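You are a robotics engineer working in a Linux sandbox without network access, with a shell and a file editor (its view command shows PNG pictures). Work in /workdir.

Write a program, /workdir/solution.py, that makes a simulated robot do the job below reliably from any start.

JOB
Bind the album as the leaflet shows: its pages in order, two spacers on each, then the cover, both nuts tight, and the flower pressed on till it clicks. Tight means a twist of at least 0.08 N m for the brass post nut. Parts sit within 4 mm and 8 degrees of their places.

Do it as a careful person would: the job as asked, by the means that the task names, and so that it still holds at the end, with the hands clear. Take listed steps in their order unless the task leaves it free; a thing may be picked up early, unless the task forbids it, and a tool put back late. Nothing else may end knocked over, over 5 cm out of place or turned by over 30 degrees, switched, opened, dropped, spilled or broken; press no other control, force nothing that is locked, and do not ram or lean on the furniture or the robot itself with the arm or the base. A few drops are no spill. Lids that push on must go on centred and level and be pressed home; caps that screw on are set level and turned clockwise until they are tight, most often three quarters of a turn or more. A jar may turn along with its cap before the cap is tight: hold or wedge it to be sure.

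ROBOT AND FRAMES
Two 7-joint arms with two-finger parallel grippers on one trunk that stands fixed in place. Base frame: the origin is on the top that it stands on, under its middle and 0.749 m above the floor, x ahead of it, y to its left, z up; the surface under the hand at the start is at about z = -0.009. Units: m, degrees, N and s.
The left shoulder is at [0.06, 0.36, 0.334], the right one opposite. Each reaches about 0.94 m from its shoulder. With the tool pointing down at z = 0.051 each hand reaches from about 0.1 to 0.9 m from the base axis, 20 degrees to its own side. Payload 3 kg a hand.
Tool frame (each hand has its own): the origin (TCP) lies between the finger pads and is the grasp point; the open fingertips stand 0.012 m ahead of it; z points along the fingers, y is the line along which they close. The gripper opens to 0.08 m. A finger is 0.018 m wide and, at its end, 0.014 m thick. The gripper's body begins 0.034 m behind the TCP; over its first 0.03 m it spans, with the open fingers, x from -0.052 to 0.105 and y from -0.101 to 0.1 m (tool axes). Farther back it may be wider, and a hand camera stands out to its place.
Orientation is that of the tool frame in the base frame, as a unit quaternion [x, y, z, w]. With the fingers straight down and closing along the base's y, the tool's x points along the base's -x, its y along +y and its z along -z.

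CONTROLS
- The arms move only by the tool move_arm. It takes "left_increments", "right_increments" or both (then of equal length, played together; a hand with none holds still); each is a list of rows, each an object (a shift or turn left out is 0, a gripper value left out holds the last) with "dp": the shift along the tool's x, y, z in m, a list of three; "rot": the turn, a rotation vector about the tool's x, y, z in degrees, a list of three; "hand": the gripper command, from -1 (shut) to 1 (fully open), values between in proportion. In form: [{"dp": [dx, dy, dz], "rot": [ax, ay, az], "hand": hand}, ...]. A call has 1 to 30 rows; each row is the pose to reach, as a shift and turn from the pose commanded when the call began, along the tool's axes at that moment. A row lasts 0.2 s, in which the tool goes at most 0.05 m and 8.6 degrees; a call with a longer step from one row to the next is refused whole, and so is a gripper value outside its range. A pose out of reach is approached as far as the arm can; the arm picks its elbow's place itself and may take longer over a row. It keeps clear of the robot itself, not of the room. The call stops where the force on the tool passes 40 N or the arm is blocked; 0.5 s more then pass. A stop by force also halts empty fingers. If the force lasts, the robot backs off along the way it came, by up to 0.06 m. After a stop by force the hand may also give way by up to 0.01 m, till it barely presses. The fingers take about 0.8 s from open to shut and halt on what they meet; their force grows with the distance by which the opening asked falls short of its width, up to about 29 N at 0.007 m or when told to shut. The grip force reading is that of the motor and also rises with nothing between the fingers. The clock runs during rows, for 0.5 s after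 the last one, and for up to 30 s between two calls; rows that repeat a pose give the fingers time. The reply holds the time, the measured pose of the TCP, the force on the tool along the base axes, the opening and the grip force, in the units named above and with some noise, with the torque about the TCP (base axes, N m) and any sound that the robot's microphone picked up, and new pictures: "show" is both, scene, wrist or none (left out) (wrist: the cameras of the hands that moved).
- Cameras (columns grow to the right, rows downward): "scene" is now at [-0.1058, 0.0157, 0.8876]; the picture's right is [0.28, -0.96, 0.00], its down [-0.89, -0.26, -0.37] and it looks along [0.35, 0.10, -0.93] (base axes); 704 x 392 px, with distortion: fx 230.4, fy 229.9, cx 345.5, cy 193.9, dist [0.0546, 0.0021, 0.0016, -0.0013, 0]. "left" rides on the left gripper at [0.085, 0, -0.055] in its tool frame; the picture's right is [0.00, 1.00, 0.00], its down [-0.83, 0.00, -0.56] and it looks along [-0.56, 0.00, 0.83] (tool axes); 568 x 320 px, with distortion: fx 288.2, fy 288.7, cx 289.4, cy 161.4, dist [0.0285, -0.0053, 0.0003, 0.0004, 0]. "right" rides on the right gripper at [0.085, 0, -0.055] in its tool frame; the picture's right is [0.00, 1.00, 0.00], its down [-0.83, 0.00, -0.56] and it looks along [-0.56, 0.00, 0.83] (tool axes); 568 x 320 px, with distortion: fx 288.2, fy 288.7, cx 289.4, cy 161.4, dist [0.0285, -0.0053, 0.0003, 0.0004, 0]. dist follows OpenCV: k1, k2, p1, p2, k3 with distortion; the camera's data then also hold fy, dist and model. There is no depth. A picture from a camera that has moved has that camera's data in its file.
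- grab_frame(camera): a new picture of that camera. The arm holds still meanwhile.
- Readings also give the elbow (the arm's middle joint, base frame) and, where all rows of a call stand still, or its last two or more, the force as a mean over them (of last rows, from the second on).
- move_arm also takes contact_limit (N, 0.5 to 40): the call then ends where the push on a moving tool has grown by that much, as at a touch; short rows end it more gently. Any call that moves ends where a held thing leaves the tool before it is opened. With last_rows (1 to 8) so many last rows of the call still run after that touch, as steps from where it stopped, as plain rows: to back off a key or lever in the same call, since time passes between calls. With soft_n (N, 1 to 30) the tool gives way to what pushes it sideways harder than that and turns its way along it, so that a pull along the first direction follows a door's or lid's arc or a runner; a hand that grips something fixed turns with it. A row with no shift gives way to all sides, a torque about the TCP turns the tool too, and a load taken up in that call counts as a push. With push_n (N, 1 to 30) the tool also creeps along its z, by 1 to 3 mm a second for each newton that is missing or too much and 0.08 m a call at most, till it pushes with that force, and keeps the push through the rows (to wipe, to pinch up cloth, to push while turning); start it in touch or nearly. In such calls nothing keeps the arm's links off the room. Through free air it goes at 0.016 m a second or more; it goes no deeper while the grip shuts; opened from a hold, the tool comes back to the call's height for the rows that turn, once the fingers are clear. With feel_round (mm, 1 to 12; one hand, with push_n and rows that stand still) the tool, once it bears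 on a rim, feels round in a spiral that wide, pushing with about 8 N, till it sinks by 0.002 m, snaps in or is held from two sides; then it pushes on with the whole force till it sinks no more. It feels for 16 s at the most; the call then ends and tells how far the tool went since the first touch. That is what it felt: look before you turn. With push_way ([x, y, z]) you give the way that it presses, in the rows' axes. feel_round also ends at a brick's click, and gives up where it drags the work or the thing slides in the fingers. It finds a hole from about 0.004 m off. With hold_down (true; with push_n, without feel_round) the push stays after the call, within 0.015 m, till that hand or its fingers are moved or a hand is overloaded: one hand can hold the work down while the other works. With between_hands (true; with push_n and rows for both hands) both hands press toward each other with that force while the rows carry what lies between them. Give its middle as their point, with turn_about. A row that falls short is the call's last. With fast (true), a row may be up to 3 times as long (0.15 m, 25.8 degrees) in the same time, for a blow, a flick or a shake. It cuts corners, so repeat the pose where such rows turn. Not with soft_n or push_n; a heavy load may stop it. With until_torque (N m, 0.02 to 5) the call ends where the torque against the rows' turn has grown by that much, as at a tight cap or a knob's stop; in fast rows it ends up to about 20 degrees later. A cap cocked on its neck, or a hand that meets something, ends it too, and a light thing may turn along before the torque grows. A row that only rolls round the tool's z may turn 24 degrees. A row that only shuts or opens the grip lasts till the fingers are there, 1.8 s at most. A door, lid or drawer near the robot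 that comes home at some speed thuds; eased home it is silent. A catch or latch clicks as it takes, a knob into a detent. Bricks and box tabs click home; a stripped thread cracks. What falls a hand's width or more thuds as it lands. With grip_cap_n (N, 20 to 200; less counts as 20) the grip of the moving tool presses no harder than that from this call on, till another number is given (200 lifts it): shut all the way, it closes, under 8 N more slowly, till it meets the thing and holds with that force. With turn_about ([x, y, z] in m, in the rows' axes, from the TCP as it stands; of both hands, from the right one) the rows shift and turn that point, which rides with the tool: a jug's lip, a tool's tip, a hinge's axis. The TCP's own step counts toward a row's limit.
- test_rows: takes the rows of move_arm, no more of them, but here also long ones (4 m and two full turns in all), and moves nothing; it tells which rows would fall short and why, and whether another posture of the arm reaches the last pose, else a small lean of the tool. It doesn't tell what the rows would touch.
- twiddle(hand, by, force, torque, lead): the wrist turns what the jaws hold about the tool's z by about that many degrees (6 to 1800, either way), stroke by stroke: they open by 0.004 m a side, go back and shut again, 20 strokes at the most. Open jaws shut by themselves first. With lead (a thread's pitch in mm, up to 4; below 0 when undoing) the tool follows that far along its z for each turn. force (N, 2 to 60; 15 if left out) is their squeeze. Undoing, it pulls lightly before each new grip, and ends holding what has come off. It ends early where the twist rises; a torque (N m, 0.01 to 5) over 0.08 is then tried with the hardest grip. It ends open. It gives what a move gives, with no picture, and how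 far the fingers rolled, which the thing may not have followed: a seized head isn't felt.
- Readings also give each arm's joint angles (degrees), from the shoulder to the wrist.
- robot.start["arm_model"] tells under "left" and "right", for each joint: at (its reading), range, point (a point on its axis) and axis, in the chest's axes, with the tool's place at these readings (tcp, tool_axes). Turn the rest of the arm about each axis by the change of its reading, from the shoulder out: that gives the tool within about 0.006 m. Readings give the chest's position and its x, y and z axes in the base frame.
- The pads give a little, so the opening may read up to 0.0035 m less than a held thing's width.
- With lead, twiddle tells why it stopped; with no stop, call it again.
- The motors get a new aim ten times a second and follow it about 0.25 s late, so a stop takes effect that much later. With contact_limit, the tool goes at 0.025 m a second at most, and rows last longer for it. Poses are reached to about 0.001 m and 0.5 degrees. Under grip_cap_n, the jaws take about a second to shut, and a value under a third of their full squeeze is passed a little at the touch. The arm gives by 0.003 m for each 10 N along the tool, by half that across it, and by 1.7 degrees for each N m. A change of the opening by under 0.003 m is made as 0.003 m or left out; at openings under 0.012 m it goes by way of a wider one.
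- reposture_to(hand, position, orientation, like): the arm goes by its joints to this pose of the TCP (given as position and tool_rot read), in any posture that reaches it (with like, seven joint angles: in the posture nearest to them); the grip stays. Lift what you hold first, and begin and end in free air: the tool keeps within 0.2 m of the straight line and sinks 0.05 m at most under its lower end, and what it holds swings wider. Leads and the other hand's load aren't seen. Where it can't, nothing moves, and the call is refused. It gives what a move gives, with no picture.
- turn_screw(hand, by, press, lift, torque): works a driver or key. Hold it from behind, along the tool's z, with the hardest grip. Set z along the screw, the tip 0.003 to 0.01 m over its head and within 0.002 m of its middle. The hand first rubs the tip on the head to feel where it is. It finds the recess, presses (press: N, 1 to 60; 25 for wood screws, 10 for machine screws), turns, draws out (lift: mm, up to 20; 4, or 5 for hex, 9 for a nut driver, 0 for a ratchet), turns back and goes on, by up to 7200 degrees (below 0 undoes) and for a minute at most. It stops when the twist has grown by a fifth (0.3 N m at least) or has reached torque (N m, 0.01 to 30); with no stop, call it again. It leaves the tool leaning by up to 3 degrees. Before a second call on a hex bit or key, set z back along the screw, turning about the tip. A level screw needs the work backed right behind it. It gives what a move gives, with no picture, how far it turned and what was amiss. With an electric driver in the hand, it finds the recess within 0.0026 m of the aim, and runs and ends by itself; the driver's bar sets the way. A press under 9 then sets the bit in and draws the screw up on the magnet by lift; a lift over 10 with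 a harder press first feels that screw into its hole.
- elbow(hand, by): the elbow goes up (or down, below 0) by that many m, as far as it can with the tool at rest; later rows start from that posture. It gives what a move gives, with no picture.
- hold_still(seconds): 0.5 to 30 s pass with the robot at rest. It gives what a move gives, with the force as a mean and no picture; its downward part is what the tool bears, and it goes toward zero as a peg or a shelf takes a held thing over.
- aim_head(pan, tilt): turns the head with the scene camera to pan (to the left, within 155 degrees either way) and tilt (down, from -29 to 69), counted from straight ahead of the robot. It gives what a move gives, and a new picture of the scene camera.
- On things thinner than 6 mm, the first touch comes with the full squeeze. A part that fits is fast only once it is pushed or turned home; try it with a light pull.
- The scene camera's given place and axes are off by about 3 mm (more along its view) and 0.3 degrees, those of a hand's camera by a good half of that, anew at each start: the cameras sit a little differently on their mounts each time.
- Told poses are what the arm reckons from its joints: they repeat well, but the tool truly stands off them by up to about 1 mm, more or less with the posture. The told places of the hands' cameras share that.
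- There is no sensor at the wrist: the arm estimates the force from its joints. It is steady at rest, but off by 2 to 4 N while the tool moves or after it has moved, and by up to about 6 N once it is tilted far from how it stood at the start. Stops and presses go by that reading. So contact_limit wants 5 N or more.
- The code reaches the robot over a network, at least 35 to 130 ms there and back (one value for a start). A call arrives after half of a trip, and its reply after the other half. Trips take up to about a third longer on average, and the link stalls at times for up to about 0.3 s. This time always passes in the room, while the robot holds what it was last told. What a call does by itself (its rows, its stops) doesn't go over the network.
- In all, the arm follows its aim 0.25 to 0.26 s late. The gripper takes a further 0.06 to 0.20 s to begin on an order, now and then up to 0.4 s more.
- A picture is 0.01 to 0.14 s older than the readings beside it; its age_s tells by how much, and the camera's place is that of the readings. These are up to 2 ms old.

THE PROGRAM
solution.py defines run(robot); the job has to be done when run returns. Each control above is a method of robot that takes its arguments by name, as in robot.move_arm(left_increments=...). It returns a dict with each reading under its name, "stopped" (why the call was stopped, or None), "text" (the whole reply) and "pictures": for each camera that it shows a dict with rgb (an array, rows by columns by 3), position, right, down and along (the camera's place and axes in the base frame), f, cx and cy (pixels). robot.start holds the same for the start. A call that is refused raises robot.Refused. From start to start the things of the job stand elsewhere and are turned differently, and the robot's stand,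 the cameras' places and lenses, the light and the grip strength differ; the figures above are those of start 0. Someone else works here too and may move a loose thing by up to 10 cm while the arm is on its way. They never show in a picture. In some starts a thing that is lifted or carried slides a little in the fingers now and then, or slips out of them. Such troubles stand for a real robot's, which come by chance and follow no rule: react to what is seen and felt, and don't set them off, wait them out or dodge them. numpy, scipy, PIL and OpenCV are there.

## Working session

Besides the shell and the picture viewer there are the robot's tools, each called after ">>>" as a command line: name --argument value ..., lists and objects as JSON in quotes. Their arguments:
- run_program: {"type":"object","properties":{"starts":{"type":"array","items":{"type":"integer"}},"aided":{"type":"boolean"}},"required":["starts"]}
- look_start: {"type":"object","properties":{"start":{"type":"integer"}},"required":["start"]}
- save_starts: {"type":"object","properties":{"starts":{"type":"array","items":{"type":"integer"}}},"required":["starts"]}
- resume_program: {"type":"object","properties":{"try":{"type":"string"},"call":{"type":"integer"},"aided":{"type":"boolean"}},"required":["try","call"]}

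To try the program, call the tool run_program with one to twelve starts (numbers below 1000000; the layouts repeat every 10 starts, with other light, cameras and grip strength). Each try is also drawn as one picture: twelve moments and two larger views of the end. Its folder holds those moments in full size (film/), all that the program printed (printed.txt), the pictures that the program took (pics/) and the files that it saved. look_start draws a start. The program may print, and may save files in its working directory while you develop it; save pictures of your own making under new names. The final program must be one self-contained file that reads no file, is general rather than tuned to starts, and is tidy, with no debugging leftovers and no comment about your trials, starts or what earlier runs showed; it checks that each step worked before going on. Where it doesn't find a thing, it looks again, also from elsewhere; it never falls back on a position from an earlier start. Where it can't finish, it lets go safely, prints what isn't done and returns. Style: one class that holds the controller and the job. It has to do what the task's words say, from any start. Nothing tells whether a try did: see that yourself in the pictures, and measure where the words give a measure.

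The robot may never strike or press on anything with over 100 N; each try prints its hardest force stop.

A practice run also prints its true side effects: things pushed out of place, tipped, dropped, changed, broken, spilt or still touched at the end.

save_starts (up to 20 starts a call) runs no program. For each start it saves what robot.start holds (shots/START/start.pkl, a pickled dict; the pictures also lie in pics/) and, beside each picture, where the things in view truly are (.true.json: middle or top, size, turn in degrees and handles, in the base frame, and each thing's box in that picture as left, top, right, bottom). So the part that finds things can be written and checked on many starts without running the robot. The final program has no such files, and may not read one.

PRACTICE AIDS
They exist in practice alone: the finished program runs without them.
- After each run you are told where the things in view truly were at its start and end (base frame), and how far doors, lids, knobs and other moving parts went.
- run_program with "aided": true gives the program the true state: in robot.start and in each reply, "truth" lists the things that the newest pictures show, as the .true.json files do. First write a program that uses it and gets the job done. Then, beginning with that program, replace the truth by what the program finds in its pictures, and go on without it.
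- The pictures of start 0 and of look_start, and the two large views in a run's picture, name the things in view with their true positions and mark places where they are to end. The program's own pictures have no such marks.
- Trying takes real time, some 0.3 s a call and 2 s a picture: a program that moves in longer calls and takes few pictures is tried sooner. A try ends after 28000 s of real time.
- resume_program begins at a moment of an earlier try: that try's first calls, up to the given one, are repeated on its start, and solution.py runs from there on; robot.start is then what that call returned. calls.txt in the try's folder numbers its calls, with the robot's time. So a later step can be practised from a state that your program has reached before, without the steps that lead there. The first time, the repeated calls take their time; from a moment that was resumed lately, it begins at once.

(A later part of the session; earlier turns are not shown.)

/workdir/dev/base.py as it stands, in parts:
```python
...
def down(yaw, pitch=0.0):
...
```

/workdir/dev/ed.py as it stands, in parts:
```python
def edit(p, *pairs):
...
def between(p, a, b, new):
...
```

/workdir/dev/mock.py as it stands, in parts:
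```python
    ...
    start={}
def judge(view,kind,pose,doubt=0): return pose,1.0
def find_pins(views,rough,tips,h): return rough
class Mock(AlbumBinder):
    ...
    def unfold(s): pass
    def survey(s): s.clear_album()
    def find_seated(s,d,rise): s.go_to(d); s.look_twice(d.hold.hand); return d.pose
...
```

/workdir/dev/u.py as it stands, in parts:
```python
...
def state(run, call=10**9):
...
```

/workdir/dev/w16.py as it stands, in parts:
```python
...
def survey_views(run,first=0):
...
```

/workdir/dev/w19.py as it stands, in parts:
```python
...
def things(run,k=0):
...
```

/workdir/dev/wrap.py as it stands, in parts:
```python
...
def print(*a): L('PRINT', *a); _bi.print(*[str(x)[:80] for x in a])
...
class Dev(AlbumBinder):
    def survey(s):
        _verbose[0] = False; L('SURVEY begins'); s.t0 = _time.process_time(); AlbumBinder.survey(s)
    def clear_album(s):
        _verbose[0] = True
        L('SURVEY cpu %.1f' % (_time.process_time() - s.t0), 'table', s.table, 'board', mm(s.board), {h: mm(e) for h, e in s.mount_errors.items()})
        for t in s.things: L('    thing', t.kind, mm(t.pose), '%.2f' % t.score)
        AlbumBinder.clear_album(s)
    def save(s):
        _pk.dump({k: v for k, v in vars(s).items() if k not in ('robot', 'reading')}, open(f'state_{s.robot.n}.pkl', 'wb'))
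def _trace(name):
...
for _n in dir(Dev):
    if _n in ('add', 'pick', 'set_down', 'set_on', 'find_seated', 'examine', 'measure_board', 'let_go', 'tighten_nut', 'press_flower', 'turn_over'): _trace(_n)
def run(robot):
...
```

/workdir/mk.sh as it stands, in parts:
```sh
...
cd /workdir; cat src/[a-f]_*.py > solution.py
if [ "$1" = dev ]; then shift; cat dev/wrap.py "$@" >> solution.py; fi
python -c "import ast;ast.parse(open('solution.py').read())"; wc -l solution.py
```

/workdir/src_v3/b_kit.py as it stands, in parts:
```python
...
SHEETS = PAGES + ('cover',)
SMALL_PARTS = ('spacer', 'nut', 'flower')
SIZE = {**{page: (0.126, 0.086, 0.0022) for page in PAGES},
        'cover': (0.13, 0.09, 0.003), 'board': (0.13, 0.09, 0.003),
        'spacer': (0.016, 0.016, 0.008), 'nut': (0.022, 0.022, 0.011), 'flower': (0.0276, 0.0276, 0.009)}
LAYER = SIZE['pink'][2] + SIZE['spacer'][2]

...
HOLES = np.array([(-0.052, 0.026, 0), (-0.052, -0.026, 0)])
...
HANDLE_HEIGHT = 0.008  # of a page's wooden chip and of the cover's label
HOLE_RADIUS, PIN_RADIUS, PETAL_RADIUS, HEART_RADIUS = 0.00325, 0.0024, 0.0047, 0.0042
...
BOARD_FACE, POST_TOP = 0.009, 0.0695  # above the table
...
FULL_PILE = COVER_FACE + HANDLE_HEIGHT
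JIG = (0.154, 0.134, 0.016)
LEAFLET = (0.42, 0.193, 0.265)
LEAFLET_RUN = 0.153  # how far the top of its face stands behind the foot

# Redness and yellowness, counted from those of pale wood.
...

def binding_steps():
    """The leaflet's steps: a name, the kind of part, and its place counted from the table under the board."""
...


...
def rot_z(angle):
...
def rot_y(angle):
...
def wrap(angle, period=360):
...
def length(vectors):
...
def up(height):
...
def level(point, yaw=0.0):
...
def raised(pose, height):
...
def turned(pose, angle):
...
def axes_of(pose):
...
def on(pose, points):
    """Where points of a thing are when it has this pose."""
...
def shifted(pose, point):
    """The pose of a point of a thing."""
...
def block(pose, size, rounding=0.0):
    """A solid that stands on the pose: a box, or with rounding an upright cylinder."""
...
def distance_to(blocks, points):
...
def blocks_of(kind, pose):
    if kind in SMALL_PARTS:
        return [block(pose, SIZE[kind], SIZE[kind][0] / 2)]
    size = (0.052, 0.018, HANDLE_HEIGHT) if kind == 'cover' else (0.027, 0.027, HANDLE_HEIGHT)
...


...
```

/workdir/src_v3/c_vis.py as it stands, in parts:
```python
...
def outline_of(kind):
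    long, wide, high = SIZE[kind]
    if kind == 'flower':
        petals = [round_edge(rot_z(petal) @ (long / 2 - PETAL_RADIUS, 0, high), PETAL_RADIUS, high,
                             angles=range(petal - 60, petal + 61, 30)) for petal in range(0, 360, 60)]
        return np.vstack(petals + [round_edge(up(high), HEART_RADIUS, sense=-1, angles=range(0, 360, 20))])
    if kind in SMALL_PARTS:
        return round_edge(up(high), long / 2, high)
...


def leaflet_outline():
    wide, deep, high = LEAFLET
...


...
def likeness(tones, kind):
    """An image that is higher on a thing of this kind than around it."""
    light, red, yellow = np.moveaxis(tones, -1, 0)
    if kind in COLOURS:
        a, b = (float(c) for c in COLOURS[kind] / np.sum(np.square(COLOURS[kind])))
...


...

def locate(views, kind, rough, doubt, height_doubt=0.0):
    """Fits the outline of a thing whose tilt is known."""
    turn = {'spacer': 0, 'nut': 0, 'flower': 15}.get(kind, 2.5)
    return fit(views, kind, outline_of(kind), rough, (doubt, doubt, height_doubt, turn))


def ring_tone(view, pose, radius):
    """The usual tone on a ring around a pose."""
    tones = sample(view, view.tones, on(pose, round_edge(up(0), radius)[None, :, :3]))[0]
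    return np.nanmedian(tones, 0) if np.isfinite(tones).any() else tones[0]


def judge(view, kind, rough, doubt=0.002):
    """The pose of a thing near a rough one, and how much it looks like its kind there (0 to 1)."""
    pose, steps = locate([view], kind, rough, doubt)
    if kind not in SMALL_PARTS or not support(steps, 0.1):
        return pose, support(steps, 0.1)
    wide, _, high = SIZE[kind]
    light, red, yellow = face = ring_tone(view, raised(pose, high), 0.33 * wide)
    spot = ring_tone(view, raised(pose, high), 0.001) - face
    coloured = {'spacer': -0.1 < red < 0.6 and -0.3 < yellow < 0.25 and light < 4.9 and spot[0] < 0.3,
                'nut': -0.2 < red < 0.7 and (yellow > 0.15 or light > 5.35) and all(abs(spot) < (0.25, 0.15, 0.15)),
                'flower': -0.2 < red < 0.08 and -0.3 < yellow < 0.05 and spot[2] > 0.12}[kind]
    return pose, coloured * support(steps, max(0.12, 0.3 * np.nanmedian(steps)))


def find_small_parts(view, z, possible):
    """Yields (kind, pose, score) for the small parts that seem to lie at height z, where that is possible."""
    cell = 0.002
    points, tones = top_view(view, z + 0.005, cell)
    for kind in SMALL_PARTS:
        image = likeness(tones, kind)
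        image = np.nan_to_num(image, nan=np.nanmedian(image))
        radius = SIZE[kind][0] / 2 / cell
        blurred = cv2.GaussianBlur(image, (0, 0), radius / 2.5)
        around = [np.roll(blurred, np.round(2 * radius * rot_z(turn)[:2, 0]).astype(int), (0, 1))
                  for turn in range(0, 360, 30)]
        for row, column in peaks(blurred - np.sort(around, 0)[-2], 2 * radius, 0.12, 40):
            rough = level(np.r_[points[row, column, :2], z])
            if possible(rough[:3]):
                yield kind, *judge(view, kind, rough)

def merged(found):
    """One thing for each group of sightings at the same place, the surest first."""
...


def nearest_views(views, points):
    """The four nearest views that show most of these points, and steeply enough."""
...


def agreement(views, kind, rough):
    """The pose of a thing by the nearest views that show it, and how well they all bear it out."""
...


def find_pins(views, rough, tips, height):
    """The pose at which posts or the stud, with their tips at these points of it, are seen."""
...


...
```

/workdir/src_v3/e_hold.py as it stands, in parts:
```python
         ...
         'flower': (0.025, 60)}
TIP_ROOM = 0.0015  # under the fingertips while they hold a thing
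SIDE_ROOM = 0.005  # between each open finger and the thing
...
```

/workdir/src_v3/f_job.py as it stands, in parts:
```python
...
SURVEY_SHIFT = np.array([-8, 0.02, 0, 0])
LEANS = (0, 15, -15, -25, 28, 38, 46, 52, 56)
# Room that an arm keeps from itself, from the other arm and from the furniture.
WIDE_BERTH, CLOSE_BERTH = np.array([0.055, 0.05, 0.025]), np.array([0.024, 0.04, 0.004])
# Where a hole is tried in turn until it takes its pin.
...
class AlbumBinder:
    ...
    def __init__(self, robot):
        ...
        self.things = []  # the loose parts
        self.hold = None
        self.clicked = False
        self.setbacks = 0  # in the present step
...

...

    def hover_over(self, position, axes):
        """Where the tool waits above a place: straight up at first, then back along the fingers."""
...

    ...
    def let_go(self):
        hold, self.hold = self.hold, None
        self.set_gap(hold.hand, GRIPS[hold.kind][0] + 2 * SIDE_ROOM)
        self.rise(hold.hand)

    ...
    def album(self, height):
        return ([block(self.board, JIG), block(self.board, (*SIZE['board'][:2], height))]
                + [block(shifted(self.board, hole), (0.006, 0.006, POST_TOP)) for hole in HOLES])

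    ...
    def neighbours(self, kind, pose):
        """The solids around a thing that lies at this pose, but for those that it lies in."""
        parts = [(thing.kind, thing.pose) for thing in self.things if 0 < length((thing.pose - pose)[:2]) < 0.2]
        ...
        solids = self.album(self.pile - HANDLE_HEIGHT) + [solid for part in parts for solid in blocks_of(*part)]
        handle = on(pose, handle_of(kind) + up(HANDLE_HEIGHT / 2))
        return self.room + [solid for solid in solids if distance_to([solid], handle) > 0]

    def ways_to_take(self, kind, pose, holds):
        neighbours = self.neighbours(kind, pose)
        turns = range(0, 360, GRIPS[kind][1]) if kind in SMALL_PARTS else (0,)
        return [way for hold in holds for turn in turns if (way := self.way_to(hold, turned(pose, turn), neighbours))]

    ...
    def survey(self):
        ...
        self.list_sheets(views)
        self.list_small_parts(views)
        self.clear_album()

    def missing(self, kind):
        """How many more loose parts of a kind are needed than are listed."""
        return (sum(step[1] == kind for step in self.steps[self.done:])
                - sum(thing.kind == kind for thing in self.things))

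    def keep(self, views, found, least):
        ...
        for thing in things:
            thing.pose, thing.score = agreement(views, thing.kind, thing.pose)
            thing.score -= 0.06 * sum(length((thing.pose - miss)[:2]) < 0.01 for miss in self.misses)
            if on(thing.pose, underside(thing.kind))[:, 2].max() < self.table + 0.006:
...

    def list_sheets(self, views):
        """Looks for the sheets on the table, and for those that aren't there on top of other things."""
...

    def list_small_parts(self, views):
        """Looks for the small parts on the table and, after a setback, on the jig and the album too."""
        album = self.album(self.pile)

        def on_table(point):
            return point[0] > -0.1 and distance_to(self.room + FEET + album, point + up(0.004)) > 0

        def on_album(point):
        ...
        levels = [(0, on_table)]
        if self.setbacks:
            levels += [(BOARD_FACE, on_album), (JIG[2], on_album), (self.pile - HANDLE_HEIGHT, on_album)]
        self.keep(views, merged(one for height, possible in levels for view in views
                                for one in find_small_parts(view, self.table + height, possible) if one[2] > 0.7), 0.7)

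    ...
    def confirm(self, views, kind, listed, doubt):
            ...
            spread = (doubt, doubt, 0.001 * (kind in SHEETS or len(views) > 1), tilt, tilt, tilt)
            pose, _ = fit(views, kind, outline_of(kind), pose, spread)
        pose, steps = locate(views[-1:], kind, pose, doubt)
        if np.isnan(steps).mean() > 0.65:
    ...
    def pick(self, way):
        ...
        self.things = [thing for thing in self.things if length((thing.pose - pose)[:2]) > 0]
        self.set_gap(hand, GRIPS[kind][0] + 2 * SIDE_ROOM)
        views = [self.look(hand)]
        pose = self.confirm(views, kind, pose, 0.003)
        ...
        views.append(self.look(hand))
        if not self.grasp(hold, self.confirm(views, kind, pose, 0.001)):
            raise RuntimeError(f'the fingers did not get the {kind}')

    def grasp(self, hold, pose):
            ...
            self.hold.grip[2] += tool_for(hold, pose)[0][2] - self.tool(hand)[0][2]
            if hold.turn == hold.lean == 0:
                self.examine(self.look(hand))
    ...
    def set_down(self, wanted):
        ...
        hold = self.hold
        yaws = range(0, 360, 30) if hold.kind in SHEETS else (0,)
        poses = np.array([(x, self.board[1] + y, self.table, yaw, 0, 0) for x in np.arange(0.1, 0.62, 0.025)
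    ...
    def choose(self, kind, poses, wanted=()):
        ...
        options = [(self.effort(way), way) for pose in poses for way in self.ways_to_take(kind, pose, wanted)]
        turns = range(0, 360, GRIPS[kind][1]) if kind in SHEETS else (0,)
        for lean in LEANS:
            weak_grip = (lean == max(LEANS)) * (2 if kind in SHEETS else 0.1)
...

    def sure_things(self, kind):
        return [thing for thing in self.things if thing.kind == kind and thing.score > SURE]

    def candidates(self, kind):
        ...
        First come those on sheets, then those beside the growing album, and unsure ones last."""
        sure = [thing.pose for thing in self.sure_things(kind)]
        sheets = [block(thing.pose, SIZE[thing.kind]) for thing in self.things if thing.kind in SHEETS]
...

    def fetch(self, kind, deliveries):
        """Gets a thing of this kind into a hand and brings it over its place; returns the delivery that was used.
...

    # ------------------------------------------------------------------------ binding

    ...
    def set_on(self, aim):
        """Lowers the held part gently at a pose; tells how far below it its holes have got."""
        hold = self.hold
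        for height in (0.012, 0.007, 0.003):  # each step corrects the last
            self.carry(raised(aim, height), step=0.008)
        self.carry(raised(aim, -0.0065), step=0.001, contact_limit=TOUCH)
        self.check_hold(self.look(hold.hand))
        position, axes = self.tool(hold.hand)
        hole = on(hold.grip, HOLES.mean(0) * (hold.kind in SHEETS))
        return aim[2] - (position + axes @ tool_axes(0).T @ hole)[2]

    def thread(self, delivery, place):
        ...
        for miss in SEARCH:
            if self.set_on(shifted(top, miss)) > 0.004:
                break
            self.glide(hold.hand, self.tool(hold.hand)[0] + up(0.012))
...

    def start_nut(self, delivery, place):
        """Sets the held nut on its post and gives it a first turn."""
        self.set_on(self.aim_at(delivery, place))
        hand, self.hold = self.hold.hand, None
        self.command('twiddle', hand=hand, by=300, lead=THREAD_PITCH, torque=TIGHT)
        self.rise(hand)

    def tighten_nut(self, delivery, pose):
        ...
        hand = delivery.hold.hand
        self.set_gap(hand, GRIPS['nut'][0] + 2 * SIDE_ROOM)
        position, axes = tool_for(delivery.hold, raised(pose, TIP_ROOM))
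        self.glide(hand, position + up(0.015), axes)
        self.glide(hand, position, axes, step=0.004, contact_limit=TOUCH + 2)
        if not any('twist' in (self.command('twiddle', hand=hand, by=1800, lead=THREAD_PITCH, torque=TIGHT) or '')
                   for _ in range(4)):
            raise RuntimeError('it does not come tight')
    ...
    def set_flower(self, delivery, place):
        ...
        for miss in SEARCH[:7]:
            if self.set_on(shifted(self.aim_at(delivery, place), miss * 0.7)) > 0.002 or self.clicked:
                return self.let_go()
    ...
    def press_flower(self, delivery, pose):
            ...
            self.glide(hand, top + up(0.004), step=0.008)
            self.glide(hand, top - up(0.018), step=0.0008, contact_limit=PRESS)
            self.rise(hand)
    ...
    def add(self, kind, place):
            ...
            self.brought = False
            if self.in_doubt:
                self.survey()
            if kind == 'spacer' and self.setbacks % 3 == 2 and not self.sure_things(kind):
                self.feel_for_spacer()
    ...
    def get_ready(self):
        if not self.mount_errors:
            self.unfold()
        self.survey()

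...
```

```bash
cd /workdir; python3 - <<'EOF'
import sys; sys.path.insert(0,'dev'); from ed import edit, between
edit('src/b_kit.py',
("""LAYER = SIZE['pink']""", """# A dropped part may land on its edge, with its axis along x, or upside down. It then is a kind of its own.
EDGEWISE, UPTURNED = tuple(f'edgewise {part}' for part in SMALL_PARTS), ('upturned nut', 'upturned flower')
SIZE.update({f'{lie} {part}': SIZE[part][::order] for part in SMALL_PARTS
             for lie, order in (('edgewise', -1), ('upturned', 1))})
ROUND = SMALL_PARTS + UPTURNED
LAYER = SIZE['pink']"""),
("""def binding_steps():""", """def part_of(kind):
    return kind.split()[-1]


def binding_steps():"""),
("""    if kind in SMALL_PARTS:
        return [block(pose""", """    if kind not in SHEETS:
        return [block(pose"""),
("""    if kind in SMALL_PARTS:
        return np.zeros(3)""", """    if kind not in SHEETS:
        return np.zeros(3)"""),
("""JIG = (0.154, 0.134, 0.016)
""", """JIG = (0.154, 0.134, 0.016)
JIG_RAILS = [rail for side in (-1, 1) for rail in (((0, side * 0.0565, 0), (JIG[0], 0.021, JIG[2])),
                                                   ((side * 0.0715, 0, 0), (0.011, JIG[1], JIG[2])))]
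"""))
edit('src/c_vis.py',
("""    if kind == 'flower':
        petals""", """    if part_of(kind) == 'flower':
        petals"""),
("""        return np.vstack(petals + [round_edge(up(high), HEART_RADIUS, sense=-1, angles=range(0, 360, 20))])
    if kind in SMALL_PARTS:""", """        heart = round_edge(up(high), HEART_RADIUS, sense=-1, angles=range(0, 360, 20))
        return np.vstack(petals if kind in UPTURNED else petals + [heart])
    if kind in ROUND:"""),
("""def leaflet_outline():""", """def outline_in(view, kind, pose):
    \"\"\"The outline of a thing near this pose. That of a part on its edge depends on where it is seen from.\"\"\"
    if kind not in EDGEWISE:
        return outline_of(kind)
    thick, wide, _ = SIZE[kind]
    ray = (view.position - on(pose, up(wide / 2))) @ axes_of(pose)
    radial = round_edge(up(0), 1)[:, :3] @ rot_y(90)
    axial = np.outer(-np.sign(ray[0] * radial @ ray), (1, 0, 0))
    normals = np.cross(ray, np.cross(radial + axial, ray))
    return np.c_[(radial + up(1)) * wide / 2 + axial * thick / 2, normals / length(normals)[:, None], 0 * radial[:, 0]]


def leaflet_outline():"""),
("""    light, red, yellow = np.moveaxis(tones, -1, 0)
""", """    (light, red, yellow), kind = np.moveaxis(tones, -1, 0), part_of(kind)
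"""))
between('src/c_vis.py', "def locate(", "def merged(", '''def locate(views, kind, rough, doubt, height_doubt=0.0):
    """Fits the outline of a thing whose tilt is known."""
    turn = 5 if kind in EDGEWISE else {'spacer': 0, 'nut': 0, 'flower': 15}.get(part_of(kind), 2.5)
    return fit(views, kind, [outline_in(view, kind, rough) for view in views], rough, (doubt, doubt, height_doubt, turn))


def ring_tone(view, pose, radius):
    """The usual tone on a ring around a pose."""
    tones = sample(view, view.tones, on(pose, round_edge(up(0), radius)[None, :, :3]))[0]
    return np.nanmedian(tones, 0) if np.isfinite(tones).any() else tones[0]


def face_tones(view, kind, pose):
    """The tone of a small part, and by how much that of its very middle differs."""
    _, wide, high = SIZE[kind]
    middle, radius = (raised(pose, high / 2), 0.2 * wide) if kind in EDGEWISE else (raised(pose, high), 0.33 * wide)
    face = ring_tone(view, middle, radius)
    return face, ring_tone(view, middle, 0.001) - face


def looks_upright(part, spot):
    """Whether a part shows its upper face, by the spot in its middle: a hole, nothing, or the flower's heart."""
    return {'spacer': spot[0] < 0.3, 'nut': all(abs(spot) < (0.18, 0.15, 0.15)), 'flower': spot[2] > 0.12}[part]


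def judge(view, kind, rough, doubt=0.002, any_face=False):
    """The pose of a thing near a rough one, and how much it looks like its kind there (0 to 1)."""
    pose, steps = locate([view], kind, rough, doubt)
    if part_of(kind) not in SMALL_PARTS or not support(steps, 0.1):
        return pose, support(steps, 0.1)
    (light, red, yellow), spot = face_tones(view, kind, pose)
    coloured = {'spacer': -0.1 < red < 0.6 and -0.3 < yellow < 0.25 and light < 4.9,
                'nut': -0.2 < red < 0.7 and (yellow > 0.15 or light > 5.35),
                'flower': -0.2 < red < 0.08 and -0.3 < yellow < 0.05}[part_of(kind)]
    marked = any_face or kind not in SMALL_PARTS or looks_upright(kind, spot)
    return pose, (coloured and marked) * support(steps, max(0.12, 0.3 * np.nanmedian(steps)))


def find_small_parts(view, z, possible, any_face):
    """Yields (kind, pose, score) for the small parts that seem to lie at height z, where that is possible."""
    cell = 0.002
    points, tones = top_view(view, z + 0.005, cell)
    for kind in SMALL_PARTS:
        image = likeness(tones, kind)
        image = np.nan_to_num(image, nan=np.nanmedian(image))
        radius = SIZE[kind][0] / 2 / cell
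        blurred = cv2.GaussianBlur(image, (0, 0), radius / 2.5)
        around = [np.roll(blurred, np.round(2 * radius * rot_z(turn)[:2, 0]).astype(int), (0, 1))
                  for turn in range(0, 360, 30)]
        for row, column in peaks(blurred - np.sort(around, 0)[-2], 2 * radius, 0.12, 40):
            rough = level(np.r_[points[row, column, :2], z])
            if possible(rough[:3]):
                yield kind, *judge(view, kind, rough, any_face=any_face)


''')
between('src/c_vis.py', "def agreement(", "def find_pins(", '''def lie_of(views, part, rough):
    """Whether a small part lies upright, on its edge or upside down: its kind as such, and its pose."""
    options = []
    for kind, yaw in [(f'upturned {part}' if part == 'flower' else part, rough[3]),
                      *itertools.product([f'edgewise {part}'], range(0, 180, 30))]:
        pose, _ = locate(views, kind, level(rough[:3], yaw), 0.002)
        edges = [contrasts(view, likeness(view.tones, kind), outline_in(view, kind, pose), pose[None],
                           length(pose[:3] - view.position) / view.f) for view in views]
        options.append((np.nanmean(np.tanh(2 * np.array(edges))) - 0.12 * (kind in EDGEWISE), kind, pose))
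    _, kind, pose = max(options, key=lambda option: option[0])
    if kind in EDGEWISE or part == 'spacer':
        return kind, pose
    spot = np.nanmedian([face_tones(view, kind, pose)[1] for view in views], 0)
    return part if looks_upright(part, spot) or spot[0] > 0 else f'upturned {part}', pose


def agreement(views, kind, rough, any_face):
    """The kind and the pose of a thing by the nearest views that show it, and how well they all bear it out."""
    outline = outline_of(kind)
    views = nearest_views(views, on(rough, outline[:, :3] * (1 if kind in SHEETS else 2)))
    if not views:
        return kind, rough, 0.0
    if kind in SHEETS:
        pose, steps = fit(views, kind, outline, rough, (0.004, 0.004, 0.006, 2, 5, 5))
        return kind, pose, support(steps, 0.1)
    if any_face:
        kind, rough = lie_of(views, kind, rough)
    pose, _ = locate(views, kind, rough, 0.001, 0.001 * (len(views) > 1))
    doubts = 0.15 * (len(views) == 1) + 0.02 * (kind not in SMALL_PARTS)
    return kind, pose, np.mean([judge(view, kind, pose, 0.0007)[1] for view in views]) - doubts


''')
edit('src/e_hold.py',
("""TIP_ROOM =""", """GRIPS.update({kind: GRIPS[part_of(kind)] for kind in UPTURNED})
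GRIPS.update({kind: (GRIPS[part_of(kind)][0] + 0.0015, 180) for kind in EDGEWISE})
TIP_ROOM ="""))
edit('src/f_job.py',
("""        return ([block(self.board, JIG), block(self.board, (*SIZE['board'][:2], height))]
                + [block(shifted(self.board, hole), (0.006, 0.006, POST_TOP)) for hole in HOLES])""",
"""        parts = JIG_RAILS + [(up(0), (*SIZE['board'][:2], height))] + [(hole, (0.006, 0.006, POST_TOP)) for hole in HOLES]
        return [block(shifted(self.board, place), size) for place, size in parts]"""),
("""but for those that it lies in.""", """but for those that it lies on."""),
("""        handle = on(pose, handle_of(kind) + up(HANDLE_HEIGHT / 2))
        return self.room + [solid for solid in solids if distance_to([solid], handle) > 0]""",
"""        return self.room + [solid for solid in solids if distance_to([solid], on(pose, handle_of(kind))) > 0.004]"""),
("""if kind in SMALL_PARTS else (0,)
        return [way""", """if kind in ROUND else (0,)
        return [way"""),
("""        self.list_small_parts(views)
        self.clear_album()
""", """        self.list_small_parts(views)
"""),
("""        return (sum(step[1] == kind for step in self.steps[self.done:])
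                - sum(thing.kind == kind for thing in self.things))""",
"""        return (sum(step[1] == part_of(kind) for step in self.steps[self.done:])
                - sum(part_of(thing.kind) == part_of(kind) for thing in self.things))"""),
("""            thing.pose, thing.score = agreement(views, thing.kind, thing.pose)
""", """            thing.kind, thing.pose, thing.score = agreement(views, thing.kind, thing.pose, self.setbacks > 0)
"""),
("""            return point[0] > -0.1 and distance_to(self.room + FEET + album, point + up(0.004)) > 0
""", """            return (point[0] > -0.1 and 0 < distance_to(FEET, point) < 0.68
                    and distance_to(self.room + album, point + up(0.004)) > 0.001)
"""),
("""        self.keep(views, merged(one for height, possible in levels for view in views
                                for one in find_small_parts(view, self.table + height, possible) if one[2] > 0.7), 0.7)""",
"""        found = [one for height, possible in levels for view in views
                 for one in find_small_parts(view, self.table + height, possible, self.setbacks > 0)]
        self.keep(views, merged(one for one in found if one[2] > 0.7), 0.7)"""),
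("""            pose, _ = fit(views, kind, outline_of(kind), pose, spread)
""", """            pose, _ = fit(views, kind, [outline_in(view, kind, pose) for view in views], pose, spread)
"""),
("""        if not self.grasp(hold, self.confirm(views, kind, pose, 0.001)):
""", """        if not self.grasp(hold, self.confirm(views, kind, pose, 0.001)):
            self.misses.append(pose)
"""),
("""            if hold.turn == hold.lean == 0:""", """            if hold.turn == hold.lean == 0 and kind == part_of(kind):"""),
("""        yaws = range(0, 360, 30) if hold.kind in SHEETS else (0,)""", """        yaws = (0,) if hold.kind in ROUND else range(0, 360, 30)"""),
("""        turns = range(0, 360, GRIPS[kind][1]) if kind in SHEETS else (0,)
        for lean""", """        turns = (0,) if kind in ROUND else range(0, 360, GRIPS[kind][1])
        for lean"""),
("""        self.carry(raised(aim, -0.0065), step=0.001, contact_limit=TOUCH)
        self.check_hold""", """        self.carry(raised(aim, -0.0065), step=0.001, contact_limit=TOUCH)

    def depth_below(self, aim):
        \"\"\"How far below a pose the holes of the held part have got.\"\"\"
        hold = self.hold
        self.check_hold"""),
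('''gently at a pose; tells how far below it its holes have got."""
        hold = self.hold
''', '''gently at a pose, until it bears on something or is well below it."""
'''),
("""            if self.set_on(shifted(top, miss)) > 0.004:""", """            self.set_on(shifted(top, miss))
            if self.depth_below(top) > 0.004:"""),
("""        hand, self.hold = self.hold.hand, None
        self.command('twiddle', hand=hand, by=300, lead=THREAD_PITCH, torque=TIGHT)
""", """        hand, self.hold = self.hold.hand, None
        self.turn_nut(hand, 300)
"""),
("""    def start_nut(""", """    def turn_nut(self, hand, angle):
        \"\"\"Turns a nut clockwise and lets go of it. Tells whether it has come tight.\"\"\"
        stopped = self.command('twiddle', hand=hand, by=angle, lead=THREAD_PITCH, torque=TIGHT)
        self.open_for(hand, 'nut')
        return 'twist' in (stopped or '')

    def start_nut("""),
("""        if not any('twist' in (self.command('twiddle', hand=hand, by=1800, lead=THREAD_PITCH, torque=TIGHT) or '')
                   for _ in range(4)):""", """        if not any(self.turn_nut(hand, 1800) for _ in range(4)):"""),
("""        self.set_gap(hand, GRIPS['nut'][0] + 2 * SIDE_ROOM)
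""", """        self.open_for(hand, 'nut')
"""),
("""        self.set_gap(hand, GRIPS[kind][0] + 2 * SIDE_ROOM)
""", """        self.open_for(hand, kind)
"""),
("""        self.set_gap(hold.hand, GRIPS[hold.kind][0] + 2 * SIDE_ROOM)
""", """        self.open_for(hold.hand, hold.kind)
"""),
("""    def hover_over(""", """    def open_for(self, hand, kind):
        self.set_gap(hand, GRIPS[kind][0] + 2 * SIDE_ROOM)

    def hover_over("""),
("""            if self.set_on(shifted(self.aim_at(delivery, place), miss * 0.7)) > 0.002 or self.clicked:""",
"""            aim = shifted(self.aim_at(delivery, place), miss * 0.7)
            self.set_on(aim)
            if self.clicked or self.depth_below(aim) > 0.002:"""),
("""            self.glide(hand, top - up(0.018), step=0.0008, contact_limit=PRESS)""",
"""            self.glide(hand, top - up(0.02), step=0.0008, contact_limit=PRESS + self.setbacks)"""),
("""            if self.in_doubt:
                self.survey()
            if kind == 'spacer' and self.setbacks % 3 == 2 and not self.sure_things(kind):""",
"""            if self.in_doubt:
                self.take_stock()
            if kind == 'spacer' and self.setbacks % 3 == 2 and not self.choose(kind, self.sure_poses(kind)):"""),
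("""            self.unfold()
        self.survey()""", """            self.unfold()
        self.take_stock()"""),
("""    def sure_things(self, kind):
        return [thing for thing""", """    def sure_poses(self, kind):
        return [thing.pose for thing"""),
("""        sure = [thing.pose for thing in self.sure_things(kind)]""", """        sure = self.sure_poses(kind)"""),
("""LEANS = (0, 15, -15, -25, 28, 38, 46, 52, 56)
""", """LEANS = (0, 15, -15, -25, 28, 38, 46, 52, 56)
TIPPING_LEANS = (-30, 52)  # taken with the first and laid down with the second, a part makes a quarter turn
"""))
between('src/f_job.py', "    def fetch(", "    # ------------------------------------------------------------------------ binding", '''    def lay_ready(self, kind, wanted):
        """The way to take a thing of this kind with one of the wanted holds; it is laid elsewhere first if need be."""
        for _ in range(3):
            way = next(filter(None, (self.choose(kind, poses, wanted) for poses in self.candidates(kind))), None)
            if not way:
                raise RuntimeError(f'no {kind} is within reach')
            if any(way.hold is hold for hold in wanted):
                return way
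            self.pick(way)
            self.set_down(wanted)
        raise RuntimeError(f'the {kind} can not be held as it must be')

    def tip_over(self, kind):
        """Gives a dropped part a quarter turn: from upside down onto its edge, and from there onto a face."""
        def holds(one):
            leans = TIPPING_LEANS[:1] if one in UPTURNED else (0, -15)
            turns = (0, 180) if one == 'edgewise spacer' else (0,)
            return [make_hold(hand, one, turn, lean) for hand in HANDS for turn in turns for lean in leans]

        result = f'edgewise {part_of(kind)}' if kind in UPTURNED else part_of(kind)
        self.pick(self.lay_ready(kind, holds(kind)))
        self.hold = make_hold(self.hold.hand, result, 0, TIPPING_LEANS[1])
        self.hold.grip[0] = tool_axes(0, TIPPING_LEANS[1])[0, 2] * (FINGERTIP + TIP_ROOM)
        self.set_down(holds(result))
        if result in EDGEWISE:
            self.tip_over(result)

    def take_stock(self):
        """Lists the loose parts, sets upright those that have tipped over and clears the album's sides."""
        for _ in range(3):
            self.survey()
            tipped = [kind for kind in EDGEWISE + UPTURNED for thing in self.things if thing.kind == kind]
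            if not tipped:
                break
            self.tip_over(tipped[0])
        self.clear_album()

    def fetch(self, kind, deliveries):
        """Gets a thing of this kind into a hand and brings it over its place; returns the delivery that was used."""
        way = self.lay_ready(kind, [delivery.hold for delivery in deliveries])
        if kind in SHEETS:
            self.measure_board(way.hold.hand)
        self.pick(way)
        self.brought = True
        delivery = next(one for one in deliveries if one.hold is way.hold)
        self.go_to(delivery)
        return delivery

''')
edit('dev/wrap.py',
("""AlbumBinder.survey(s)
    def clear_album(s):
        _verbose""", """AlbumBinder.survey(s)
        _verbose"""),
("""        AlbumBinder.clear_album(s)
""", ""),
("'turn_over'", "'tip_over', 'depth_below', 'feel_for_spacer'"))
edit('dev/mock.py',("def survey(s): s.clear_album()","def survey(s): pass\n    def depth_below(s,a): return .006"),("def judge(view,kind,pose,doubt=0)","def judge(view,kind,pose,doubt=0,any_face=0)"))
EOF
cat > dev/w20.py <<'EOF'
# offline listing of small parts for a survey: RUN:CALL[:setbacks]
from w16 import *
class R:
    class Refused(Exception): pass
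    start={}
def binder(run,call):
    d=AlbumBinder(R)
    try: vars(d).update(state(run,call))
    except ValueError: vars(d).update(state('022_'+run.split('_')[1],0))
    return d
if __name__=='__main__':
  for a in sys.argv[1:]:
    run,call=a.split(':')[:2]; call=int(call); d=binder(run,call); d.setbacks=1; V=survey_views(run,call); d.things=[]; t=time.time()
    d.list_sheets(V); k=d.keep; allf=[]
    d.keep=lambda v,f,l:(allf.extend(f),k(v,f,l))
    d.list_small_parts(V)
    show=lambda t:f"{t.kind}({t.pose[0]*1000:.0f},{t.pose[1]*1000:.0f},{(t.pose[2]-d.table)*1000:.0f}){t.score:.2f}"
    print(a,'cpu %.0f'%(time.time()-t),'cands',len(allf),'missing',[d.missing(p) for p in SMALL_PARTS],'LISTED',*[show(t) for t in d.things if t.kind not in SHEETS and (t.score<.97 or t.kind not in SMALL_PARTS or t.pose[2]>d.table+.002)],
      '| REST',*[show(t) for t in sorted(allf,key=lambda t:-t.score) if .6<t.score<=1 and not any(t is x for x in d.things)][:6],flush=True)
EOF
cd dev; export OMP_NUM_THREADS=1; (python3 w20.py 023_57:226 022_51:507 022_66:0 > /tmp/a.txt 2>&1 & python3 w20.py 023_56:279 022_58:83 022_59:0 > /tmp/b.txt 2>&1; wait); cat /tmp/a.txt /tmp/b.txt
```

```text
023_57:226 cpu 70 cands 71 missing [0, 0, 0] LISTED edgewise nut(247,-29,0)0.98 edgewise spacer(348,-152,0)0.98 edgewise nut(326,-411,0)0.78 | REST edgewise spacer(49,-2,0)0.98 edgewise spacer(34,265,0)0.98 edgewise flower(385,-43,0)0.97 edgewise flower(387,-23,0)0.97 edgewise spacer(38,-267,0)0.96 edgewise flower(276,-499,0)0.96
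022_51:507 cpu 62 cands 77 missing [0, 0, 0] LISTED edgewise spacer(600,533,0)0.98 | REST edgewise spacer(680,528,0)0.98 edgewise spacer(304,-24,6)0.98 edgewise spacer(294,-79,29)0.98 edgewise spacer(634,530,0)0.98 edgewise spacer(626,531,0)0.98 edgewise spacer(271,-602,0)0.97
022_66:0 cpu 52 cands 50 missing [0, 0, 0] LISTED edgewise spacer(43,-3,0)0.98 edgewise nut(418,-56,0)0.96 | REST spacer(425,-59,0)0.98 edgewise spacer(42,-3,0)0.98 edgewise spacer(415,460,10)0.97 edgewise spacer(359,362,0)0.92 spacer(412,361,7)0.86 nut(168,429,0)0.85
023_56:279 cpu 60 cands 61 missing [0, 0, 0] LISTED edgewise nut(172,39,0)0.98 upturned nut(521,87,0)0.98 edgewise flower(426,79,0)0.93 | REST edgewise spacer(414,461,7)0.98 edgewise spacer(46,265,0)0.98 edgewise spacer(46,265,0)0.98 edgewise spacer(414,491,10)0.97 spacer(426,-59,0)0.97 edgewise spacer(369,505,0)0.96
022_58:83 cpu 76 cands 86 missing [0, 0, 0] LISTED spacer(335,-120,11)1.00 | REST edgewise spacer(666,473,0)0.98 edgewise spacer(496,467,0)0.98 edgewise spacer(49,4,0)0.98 edgewise spacer(545,469,0)0.98 edgewise spacer(597,471,0)0.98 edgewise spacer(642,472,0)0.98
022_59:0 cpu 75 cands 86 missing [0, 0, 0] LISTED flower(205,-540,7)1.00 | REST edgewise spacer(634,461,0)0.98 edgewise spacer(504,452,0)0.98 edgewise spacer(634,461,0)0.98 edgewise spacer(453,449,0)0.98 edgewise spacer(468,450,0)0.98 edgewise spacer(173,430,0)0.98
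```

```bash
cd /workdir/dev; grep -m2 "thing flower" ../runs/022_start59/log.txt; cat > w21.py <<'EOF'
from w20 import *
def feats(V,t):
    vs=nearest_views(V,on(t.pose,outline_of(part_of(t.kind))[:,:3]*2))
    if not vs: return np.zeros(6)
    e=np.array([contrasts(v,likeness(v.tones,t.kind),outline_in(v,t.kind,t.pose),t.pose[None],length(t.pose[:3]-v.position)/v.f)[0] for v in vs])
    return np.r_[len(vs),np.nanmean(np.tanh(2*e)),np.mean([support(x,max(.12,.3*np.nanmedian(x))) for x in e]),np.nanmedian([face_tones(v,t.kind,t.pose)[0] for v in vs],0)]
if __name__=='__main__':
  for a in sys.argv[1:]:
    run,call=a.split(':')[:2]; call=int(call); d=binder(run,call); d.setbacks=1; V=survey_views(run,call); V0=survey_views(run,0); d.things=[]
    k=d.keep; allf=[]
    d.keep=lambda v,f,l:(allf.extend(f),pickle.dump(f,open(f'/tmp/found_{run}_{call}.pkl','wb')),k(v,f,l))
    d.list_small_parts(V); rows=[]
    for t in allf:
        if t.kind not in SMALL_PARTS and t.score>.7 or any(length(t.pose[:2]-p)<.01 for p in ((.22,-.149),(.425,.084))):
            f=feats(V,t); rows.append((-f[2],f"{t.kind}({t.pose[0]*1000:.0f},{t.pose[1]*1000:.0f},{(t.pose[2]-d.table)*1000:.0f}) {t.score:.2f} {f.round(2)} first {feats(V0,t)[1:3].round(2)}"))
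    print(a,len(rows)); [print(' ',' '.join(r[1].split())) for r in sorted(rows)[:9]]
EOF
export OMP_NUM_THREADS=1; (python3 w21.py 023_57:226 022_51:507 > /tmp/a.txt 2>&1 & python3 w21.py 023_56:279 022_58:83 > /tmp/b.txt 2>&1; wait); cat /tmp/a.txt /tmp/b.txt
```

```text
    thing flower [ 205.16 -540.2     6.59   40.8     0.      0.  ] 1.00
    thing flower [ 205.11 -540.04    6.93  -19.01    0.      0.  ] 1.00
023_57:226 17
  edgewise spacer(-88,736,0) 0.83 [1. 0.85 1. 3.65 0.12 0.05] first [0.83 1. ]
  edgewise spacer(348,-152,0) 0.98 [4. 0.87 1. 3.99 0.32 0.11] first [0.02 0. ]
  nut(219,-150,0) 0.33 [ 3. 0.52 1. 5.28 -0.03 0.25] first [0. 0.]
  edgewise nut(247,-29,0) 0.98 [4. 0.67 0.99 4.55 0.24 0.46] first [-0.02 0. ]
  edgewise flower(385,-43,0) 0.97 [ 4. 0.88 0.95 5.15 -0.04 -0.09] first [0.88 0.94]
  edgewise spacer(38,-267,0) 0.96 [ 2. 0.75 0.95 3.33 -0. -0.08] first [0.72 0.97]
  edgewise flower(387,-23,0) 0.97 [ 4. 0.89 0.94 5.14 -0.04 -0.09] first [0.88 0.93]
  edgewise spacer(34,265,0) 0.98 [ 2. 0.64 0.92 3.42 -0.03 -0.1 ] first [0.61 0.92]
  edgewise flower(276,-499,0) 0.96 [ 2. 0.59 0.88 5.26 -0.05 -0.12] first [0.58 0.87]
022_51:507 19
  edgewise spacer(10,571,0) 0.83 [1. 0.99 1. 3.6 0.2 0.08] first [0.85 1. ]
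  edgewise spacer(271,-602,0) 0.97 [3. 0.88 1. 3.93 0.25 0.05] first [-0.06 0. ]
  edgewise spacer(77,567,0) 0.83 [1. 0.99 1. 3.6 0.29 0.16] first [0.9 1. ]
  edgewise spacer(304,-24,6) 0.98 [4. 0.57 0.95 4.13 0.12 0.06] first [-0.16 0. ]
  edgewise flower(384,-284,0) 0.93 [ 4. 0.79 0.94 5.29 -0.03 -0.11] first [0.79 0.9 ]
  edgewise spacer(294,-79,29) 0.98 [ 4. 0.57 0.94 4.23 0.23 -0. ] first [-0.01 0.22]
  edgewise spacer(634,530,0) 0.98 [ 3. 0.89 0.92 3.23 0.04 -0.02] first [0.86 0.87]
  edgewise spacer(600,533,0) 0.98 [ 3. 0.88 0.89 3.31 0.02 -0.01] first [0.84 0.87]
  edgewise spacer(626,531,0) 0.98 [ 3. 0.88 0.89 3.31 0.08 -0.04] first [0.84 0.87]
023_56:279 17
  edgewise nut(172,39,0) 0.98 [4. 0.74 1. 4.63 0.21 0.39] first [-0. 0.]
  upturned nut(521,87,0) 0.98 [4. 0.71 1. 4.43 0.3 0.44] first [0.01 0. ]
  edgewise spacer(46,265,0) 0.98 [ 2. 0.7 0.93 3.44 -0. -0.09] first [0.67 0.93]
  edgewise spacer(46,265,0) 0.98 [ 2. 0.7 0.93 3.44 -0. -0.09] first [0.67 0.93]
  edgewise flower(448,218,0) 0.95 [ 4. 0.83 0.88 5.19 -0.03 -0.12] first [0.81 0.86]
  edgewise spacer(369,505,0) 0.96 [4. 0.51 0.88 4.69 0.24 0.11] first [0.49 0.8 ]
  edgewise spacer(414,491,10) 0.97 [4. 0.56 0.87 4.72 0.23 0.12] first [0.52 0.83]
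  edgewise spacer(314,390,0) 0.87 [4. 0.5 0.84 4.77 0.19 0.11] first [0.49 0.84]
  edgewise spacer(414,461,7) 0.98 [4. 0.6 0.84 4.72 0.22 0.12] first [0.59 0.79]
022_58:83 28
  edgewise spacer(111,454,0) 0.98 [2. 0.88 1. 3.64 0.03 0. ] first [0.87 0.98]
  edgewise spacer(195,457,0) 0.98 [2. 0.73 0.98 3.91 0.07 0.07] first [0.77 1. ]
  edgewise spacer(38,-265,0) 0.96 [ 2. 0.8 0.97 3.15 -0.05 -0.08] first [0.77 0.95]
  edgewise spacer(666,473,0) 0.98 [2. 0.73 0.95 3.49 0.05 0.08] first [0.73 0.88]
  edgewise spacer(151,454,0) 0.95 [2. 0.75 0.93 3.89 0.02 0.04] first [0.79 0.97]
  edgewise spacer(439,465,0) 0.98 [4. 0.72 0.89 3.68 0.08 0.09] first [0.72 0.88]
  edgewise spacer(75,454,0) 0.83 [2. 0.79 0.88 3.7 0.07 0.01] first [0.96 1. ]
  edgewise spacer(389,464,0) 0.98 [4. 0.66 0.87 3.79 0.05 0.06] first [0.7 0.88]
  edgewise spacer(496,467,0) 0.98 [4. 0.74 0.87 3.49 0.08 0.07] first [0.74 0.85]
```

```bash
cd /workdir; python3 - <<'EOF'
import sys; sys.path.insert(0,'dev'); from ed import edit, between
between('src/c_vis.py', "def face_tones(", "def find_small_parts(", '''def judge(view, kind, rough, doubt=0.002, any_face=False):
    """The pose of a thing near a rough one, and how much it looks like its kind there (0 to 1)."""
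    pose, steps = locate([view], kind, rough, doubt)
    if part_of(kind) not in SMALL_PARTS or not support(steps, 0.1):
        return pose, support(steps, 0.1)
    _, wide, high = SIZE[kind]
    middle, radius = (raised(pose, high / 2), 0.2 * wide) if kind in EDGEWISE else (raised(pose, high), 0.33 * wide)
    light, red, yellow = face = ring_tone(view, middle, radius)
    coloured = {'spacer': -0.1 < red < 0.6 and -0.3 < yellow < 0.25 and light < 4.9,
                'nut': -0.2 < red < 0.7 and (yellow > 0.15 or light > 5.35),
                'flower': -0.2 < red < 0.08 and -0.3 < yellow < 0.05}[part_of(kind)]
    spot = ring_tone(view, middle, 0.001) - face  # a hole, nothing, or the flower's heart
    marked = any_face or {'spacer': spot[0] < 0.3, 'nut': all(abs(spot) < (0.2, 0.15, 0.15)),
                          'flower': spot[2] > 0.12}.get(kind, True)
    return pose, (coloured and marked) * support(steps, max(0.12, 0.3 * np.nanmedian(steps)))


''')
between('src/c_vis.py', "def nearest_views(", "def find_pins(", '''def nearest_views(views, kind, pose):
    """The four nearest views that show most of a thing, and steeply enough."""
    points = on(pose, outline_of(part_of(kind))[:, :3] * (1 if kind in SHEETS else 2))
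    middle = points.mean(0)
    good = [view for view in views if np.isfinite(sample(view, view.tones, points[None])).mean() > 0.9
            and length((view.position - middle)[:2]) < 1.7 * (view.position - middle)[2]]
    return sorted(good, key=lambda view: length(view.position - middle))[:4]


def agreement(views, kind, rough):
    """The pose of a thing by the nearest views that show it, and how well they all bear it out."""
    views = nearest_views(views, kind, rough)
    if not views:
        return rough, 0.0
    if kind in SHEETS:
        pose, steps = fit(views, kind, outline_of(kind), rough, (0.004, 0.004, 0.006, 2, 5, 5))
        return pose, support(steps, 0.1)
    pose, _ = locate(views, kind, rough, 0.001, 0.001 * (len(views) > 1))
    return pose, np.mean([judge(view, kind, pose, 0.0007)[1] for view in views]) - 0.15 * (len(views) == 1)


def sharpness(views, kind, pose):
    """How exactly the outline of a thing lies on edges in the nearest views (up to 1)."""
    edges = [contrasts(view, likeness(view.tones, kind), outline_in(view, kind, pose), pose[None],
                       length(pose[:3] - view.position) / view.f) for view in nearest_views(views, kind, pose)]
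    return np.nanmean(np.tanh(2 * np.array(edges or [0.0])))


def lie_of(views, part, rough, score):
    """The kind and the pose of a small part that may have tipped over; score is how upright it looks."""
    close, edgewise = nearest_views(views, part, rough), f'edgewise {part}'
    flat = f'upturned {part}' if part != 'spacer' and score < 0.55 else part
    options = [(kind, locate(close, kind, turned(rough, turn), 0.002)[0])
               for kind, turns in ((flat, (0, 30)), (edgewise, range(0, 180, 30))) for turn in turns if close]
    return max(options, key=lambda one: sharpness(views, *one) - 0.12 * (one[0] == edgewise), default=(part, rough))


''')
edit('src/f_job.py',
("""            thing.kind, thing.pose, thing.score = agreement(views, thing.kind, thing.pose, self.setbacks > 0)
""", """            thing.pose, thing.score = agreement(views, thing.kind, thing.pose)
            if self.first_look and thing.kind in SMALL_PARTS:
                self.allow_for_tipping(views, thing)
"""),
("""    def list_sheets(""", """    def allow_for_tipping(self, views, thing):
        \"\"\"Reads a sighting as a part that has tipped over if that fits better, and as far as it is new there.\"\"\"
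        kind, pose = lie_of(views, thing.kind, thing.pose, thing.score)
        if kind != thing.kind:
            news = sharpness(views, kind, pose)
            if all(length((place - pose)[:2]) > 0.015 for place in self.first_look.places):
                news -= max(0, sharpness(self.first_look.views, kind, pose))
            score = agreement(views, kind, pose)[1] * min(0.98, news / (0.85 if thing.kind == 'spacer' else 0.55))
            thing.kind, thing.pose, thing.score = kind, pose, score

    def list_sheets("""),
("""        self.list_small_parts(views)
""", """        self.list_small_parts(views)
        places = [thing.pose for thing in self.things if thing.kind in SMALL_PARTS and thing.score > SURE]
        self.first_look = self.first_look or SimpleNamespace(views=views, places=places)
"""),
("""        self.hold = None
        self.clicked""", """        self.first_look = None  # its views, and where the small parts lay in them
        self.hold = None
        self.clicked"""),
("""and, after a setback, on the jig""", """and, after the first look, on the jig"""),
("""        if self.setbacks:
            levels""", """        if self.first_look:
            levels"""),
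("possible, self.setbacks > 0)]", "possible, bool(self.first_look))]"))
edit('dev/wrap.py',("if k not in ('robot', 'reading')","if k not in ('robot', 'reading', 'first_look')"))
edit('dev/w20.py',("    return d\n","    from w19 import things\n    d.first_look=SimpleNamespace(views=survey_views(run,0),places=[p for k,p in things(run) if k in SMALL_PARTS]) if call else None\n    return d\n"))
EOF
cd dev; export OMP_NUM_THREADS=1; (python3 w20.py 023_57:226 022_51:507 022_66:0 022_66:700 > /tmp/a.txt 2>&1 & python3 w20.py 023_56:279 022_58:83 022_51:760 022_53:660 > /tmp/b.txt 2>&1; wait); cat /tmp/a.txt /tmp/b.txt
```

```text
023_57:226 cpu 79 cands 71 missing [0, 0, 0] LISTED edgewise nut(247,-29,6)0.98 edgewise spacer(348,-152,0)0.98 upturned nut(219,-150,0)0.98 | REST spacer(244,322,0)0.86 spacer(368,221,6)0.83 spacer(377,81,0)0.80 spacer(-65,-2,0)0.80 nut(162,154,0)0.79 nut(169,92,0)0.77
022_51:507 cpu 75 cands 77 missing [0, 0, 0] LISTED edgewise spacer(271,-602,0)0.97 | REST spacer(387,-140,0)0.73 spacer(364,-137,34)0.72 spacer(394,-7,12)0.72 edgewise spacer(303,-24,9)0.66 edgewise spacer(302,-25,13)0.66 spacer(294,-52,13)0.61
022_66:0 cpu 23 cands 30 missing [0, 0, 0] LISTED nut(168,429,0)0.87 | REST spacer(193,441,0)0.78 nut(157,631,0)0.73 nut(166,408,0)0.73 nut(200,506,0)0.72 nut(239,484,0)0.72 flower(220,593,0)0.69
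022_66:700 cpu 43 cands 38 missing [0, 0, 0] LISTED spacer(47,-6,0)0.92 | REST spacer(398,495,20)0.88 edgewise flower(339,450,49)0.83 nut(339,484,50)0.81 spacer(417,480,18)0.78 nut(377,483,46)0.68 spacer(326,425,25)0.68
023_56:279 cpu 66 cands 61 missing [0, 0, 0] LISTED edgewise nut(172,40,0)0.98 upturned nut(521,87,0)0.98 upturned flower(427,79,0)0.94 | REST spacer(426,-59,0)0.97 nut(166,429,0)0.85 spacer(411,362,7)0.84 spacer(197,459,0)0.83 spacer(403,592,0)0.80 spacer(-67,1,0)0.78
022_58:83 cpu 89 cands 86 missing [0, 0, 0] LISTED spacer(335,-120,11)1.00 | REST spacer(383,-488,0)0.97 nut(22,-190,0)0.77 nut(309,237,0)0.73 spacer(389,-80,0)0.72 spacer(389,-80,0)0.71 spacer(79,-445,0)0.70
022_51:760 cpu 71 cands 78 missing [0, 0, 0] LISTED edgewise spacer(271,-602,0)0.98 | REST spacer(373,-14,50)0.88 spacer(394,-8,9)0.85 spacer(689,123,14)0.70 spacer(148,-265,0)0.66
022_53:660 cpu 54 cands 58 missing [0, 0, 0] LISTED | REST nut(381,294,52)0.81 spacer(163,-262,0)0.77 spacer(398,301,6)0.73 edgewise spacer(301,272,19)0.71 edgewise spacer(736,463,0)0.69 spacer(288,205,48)0.68
```

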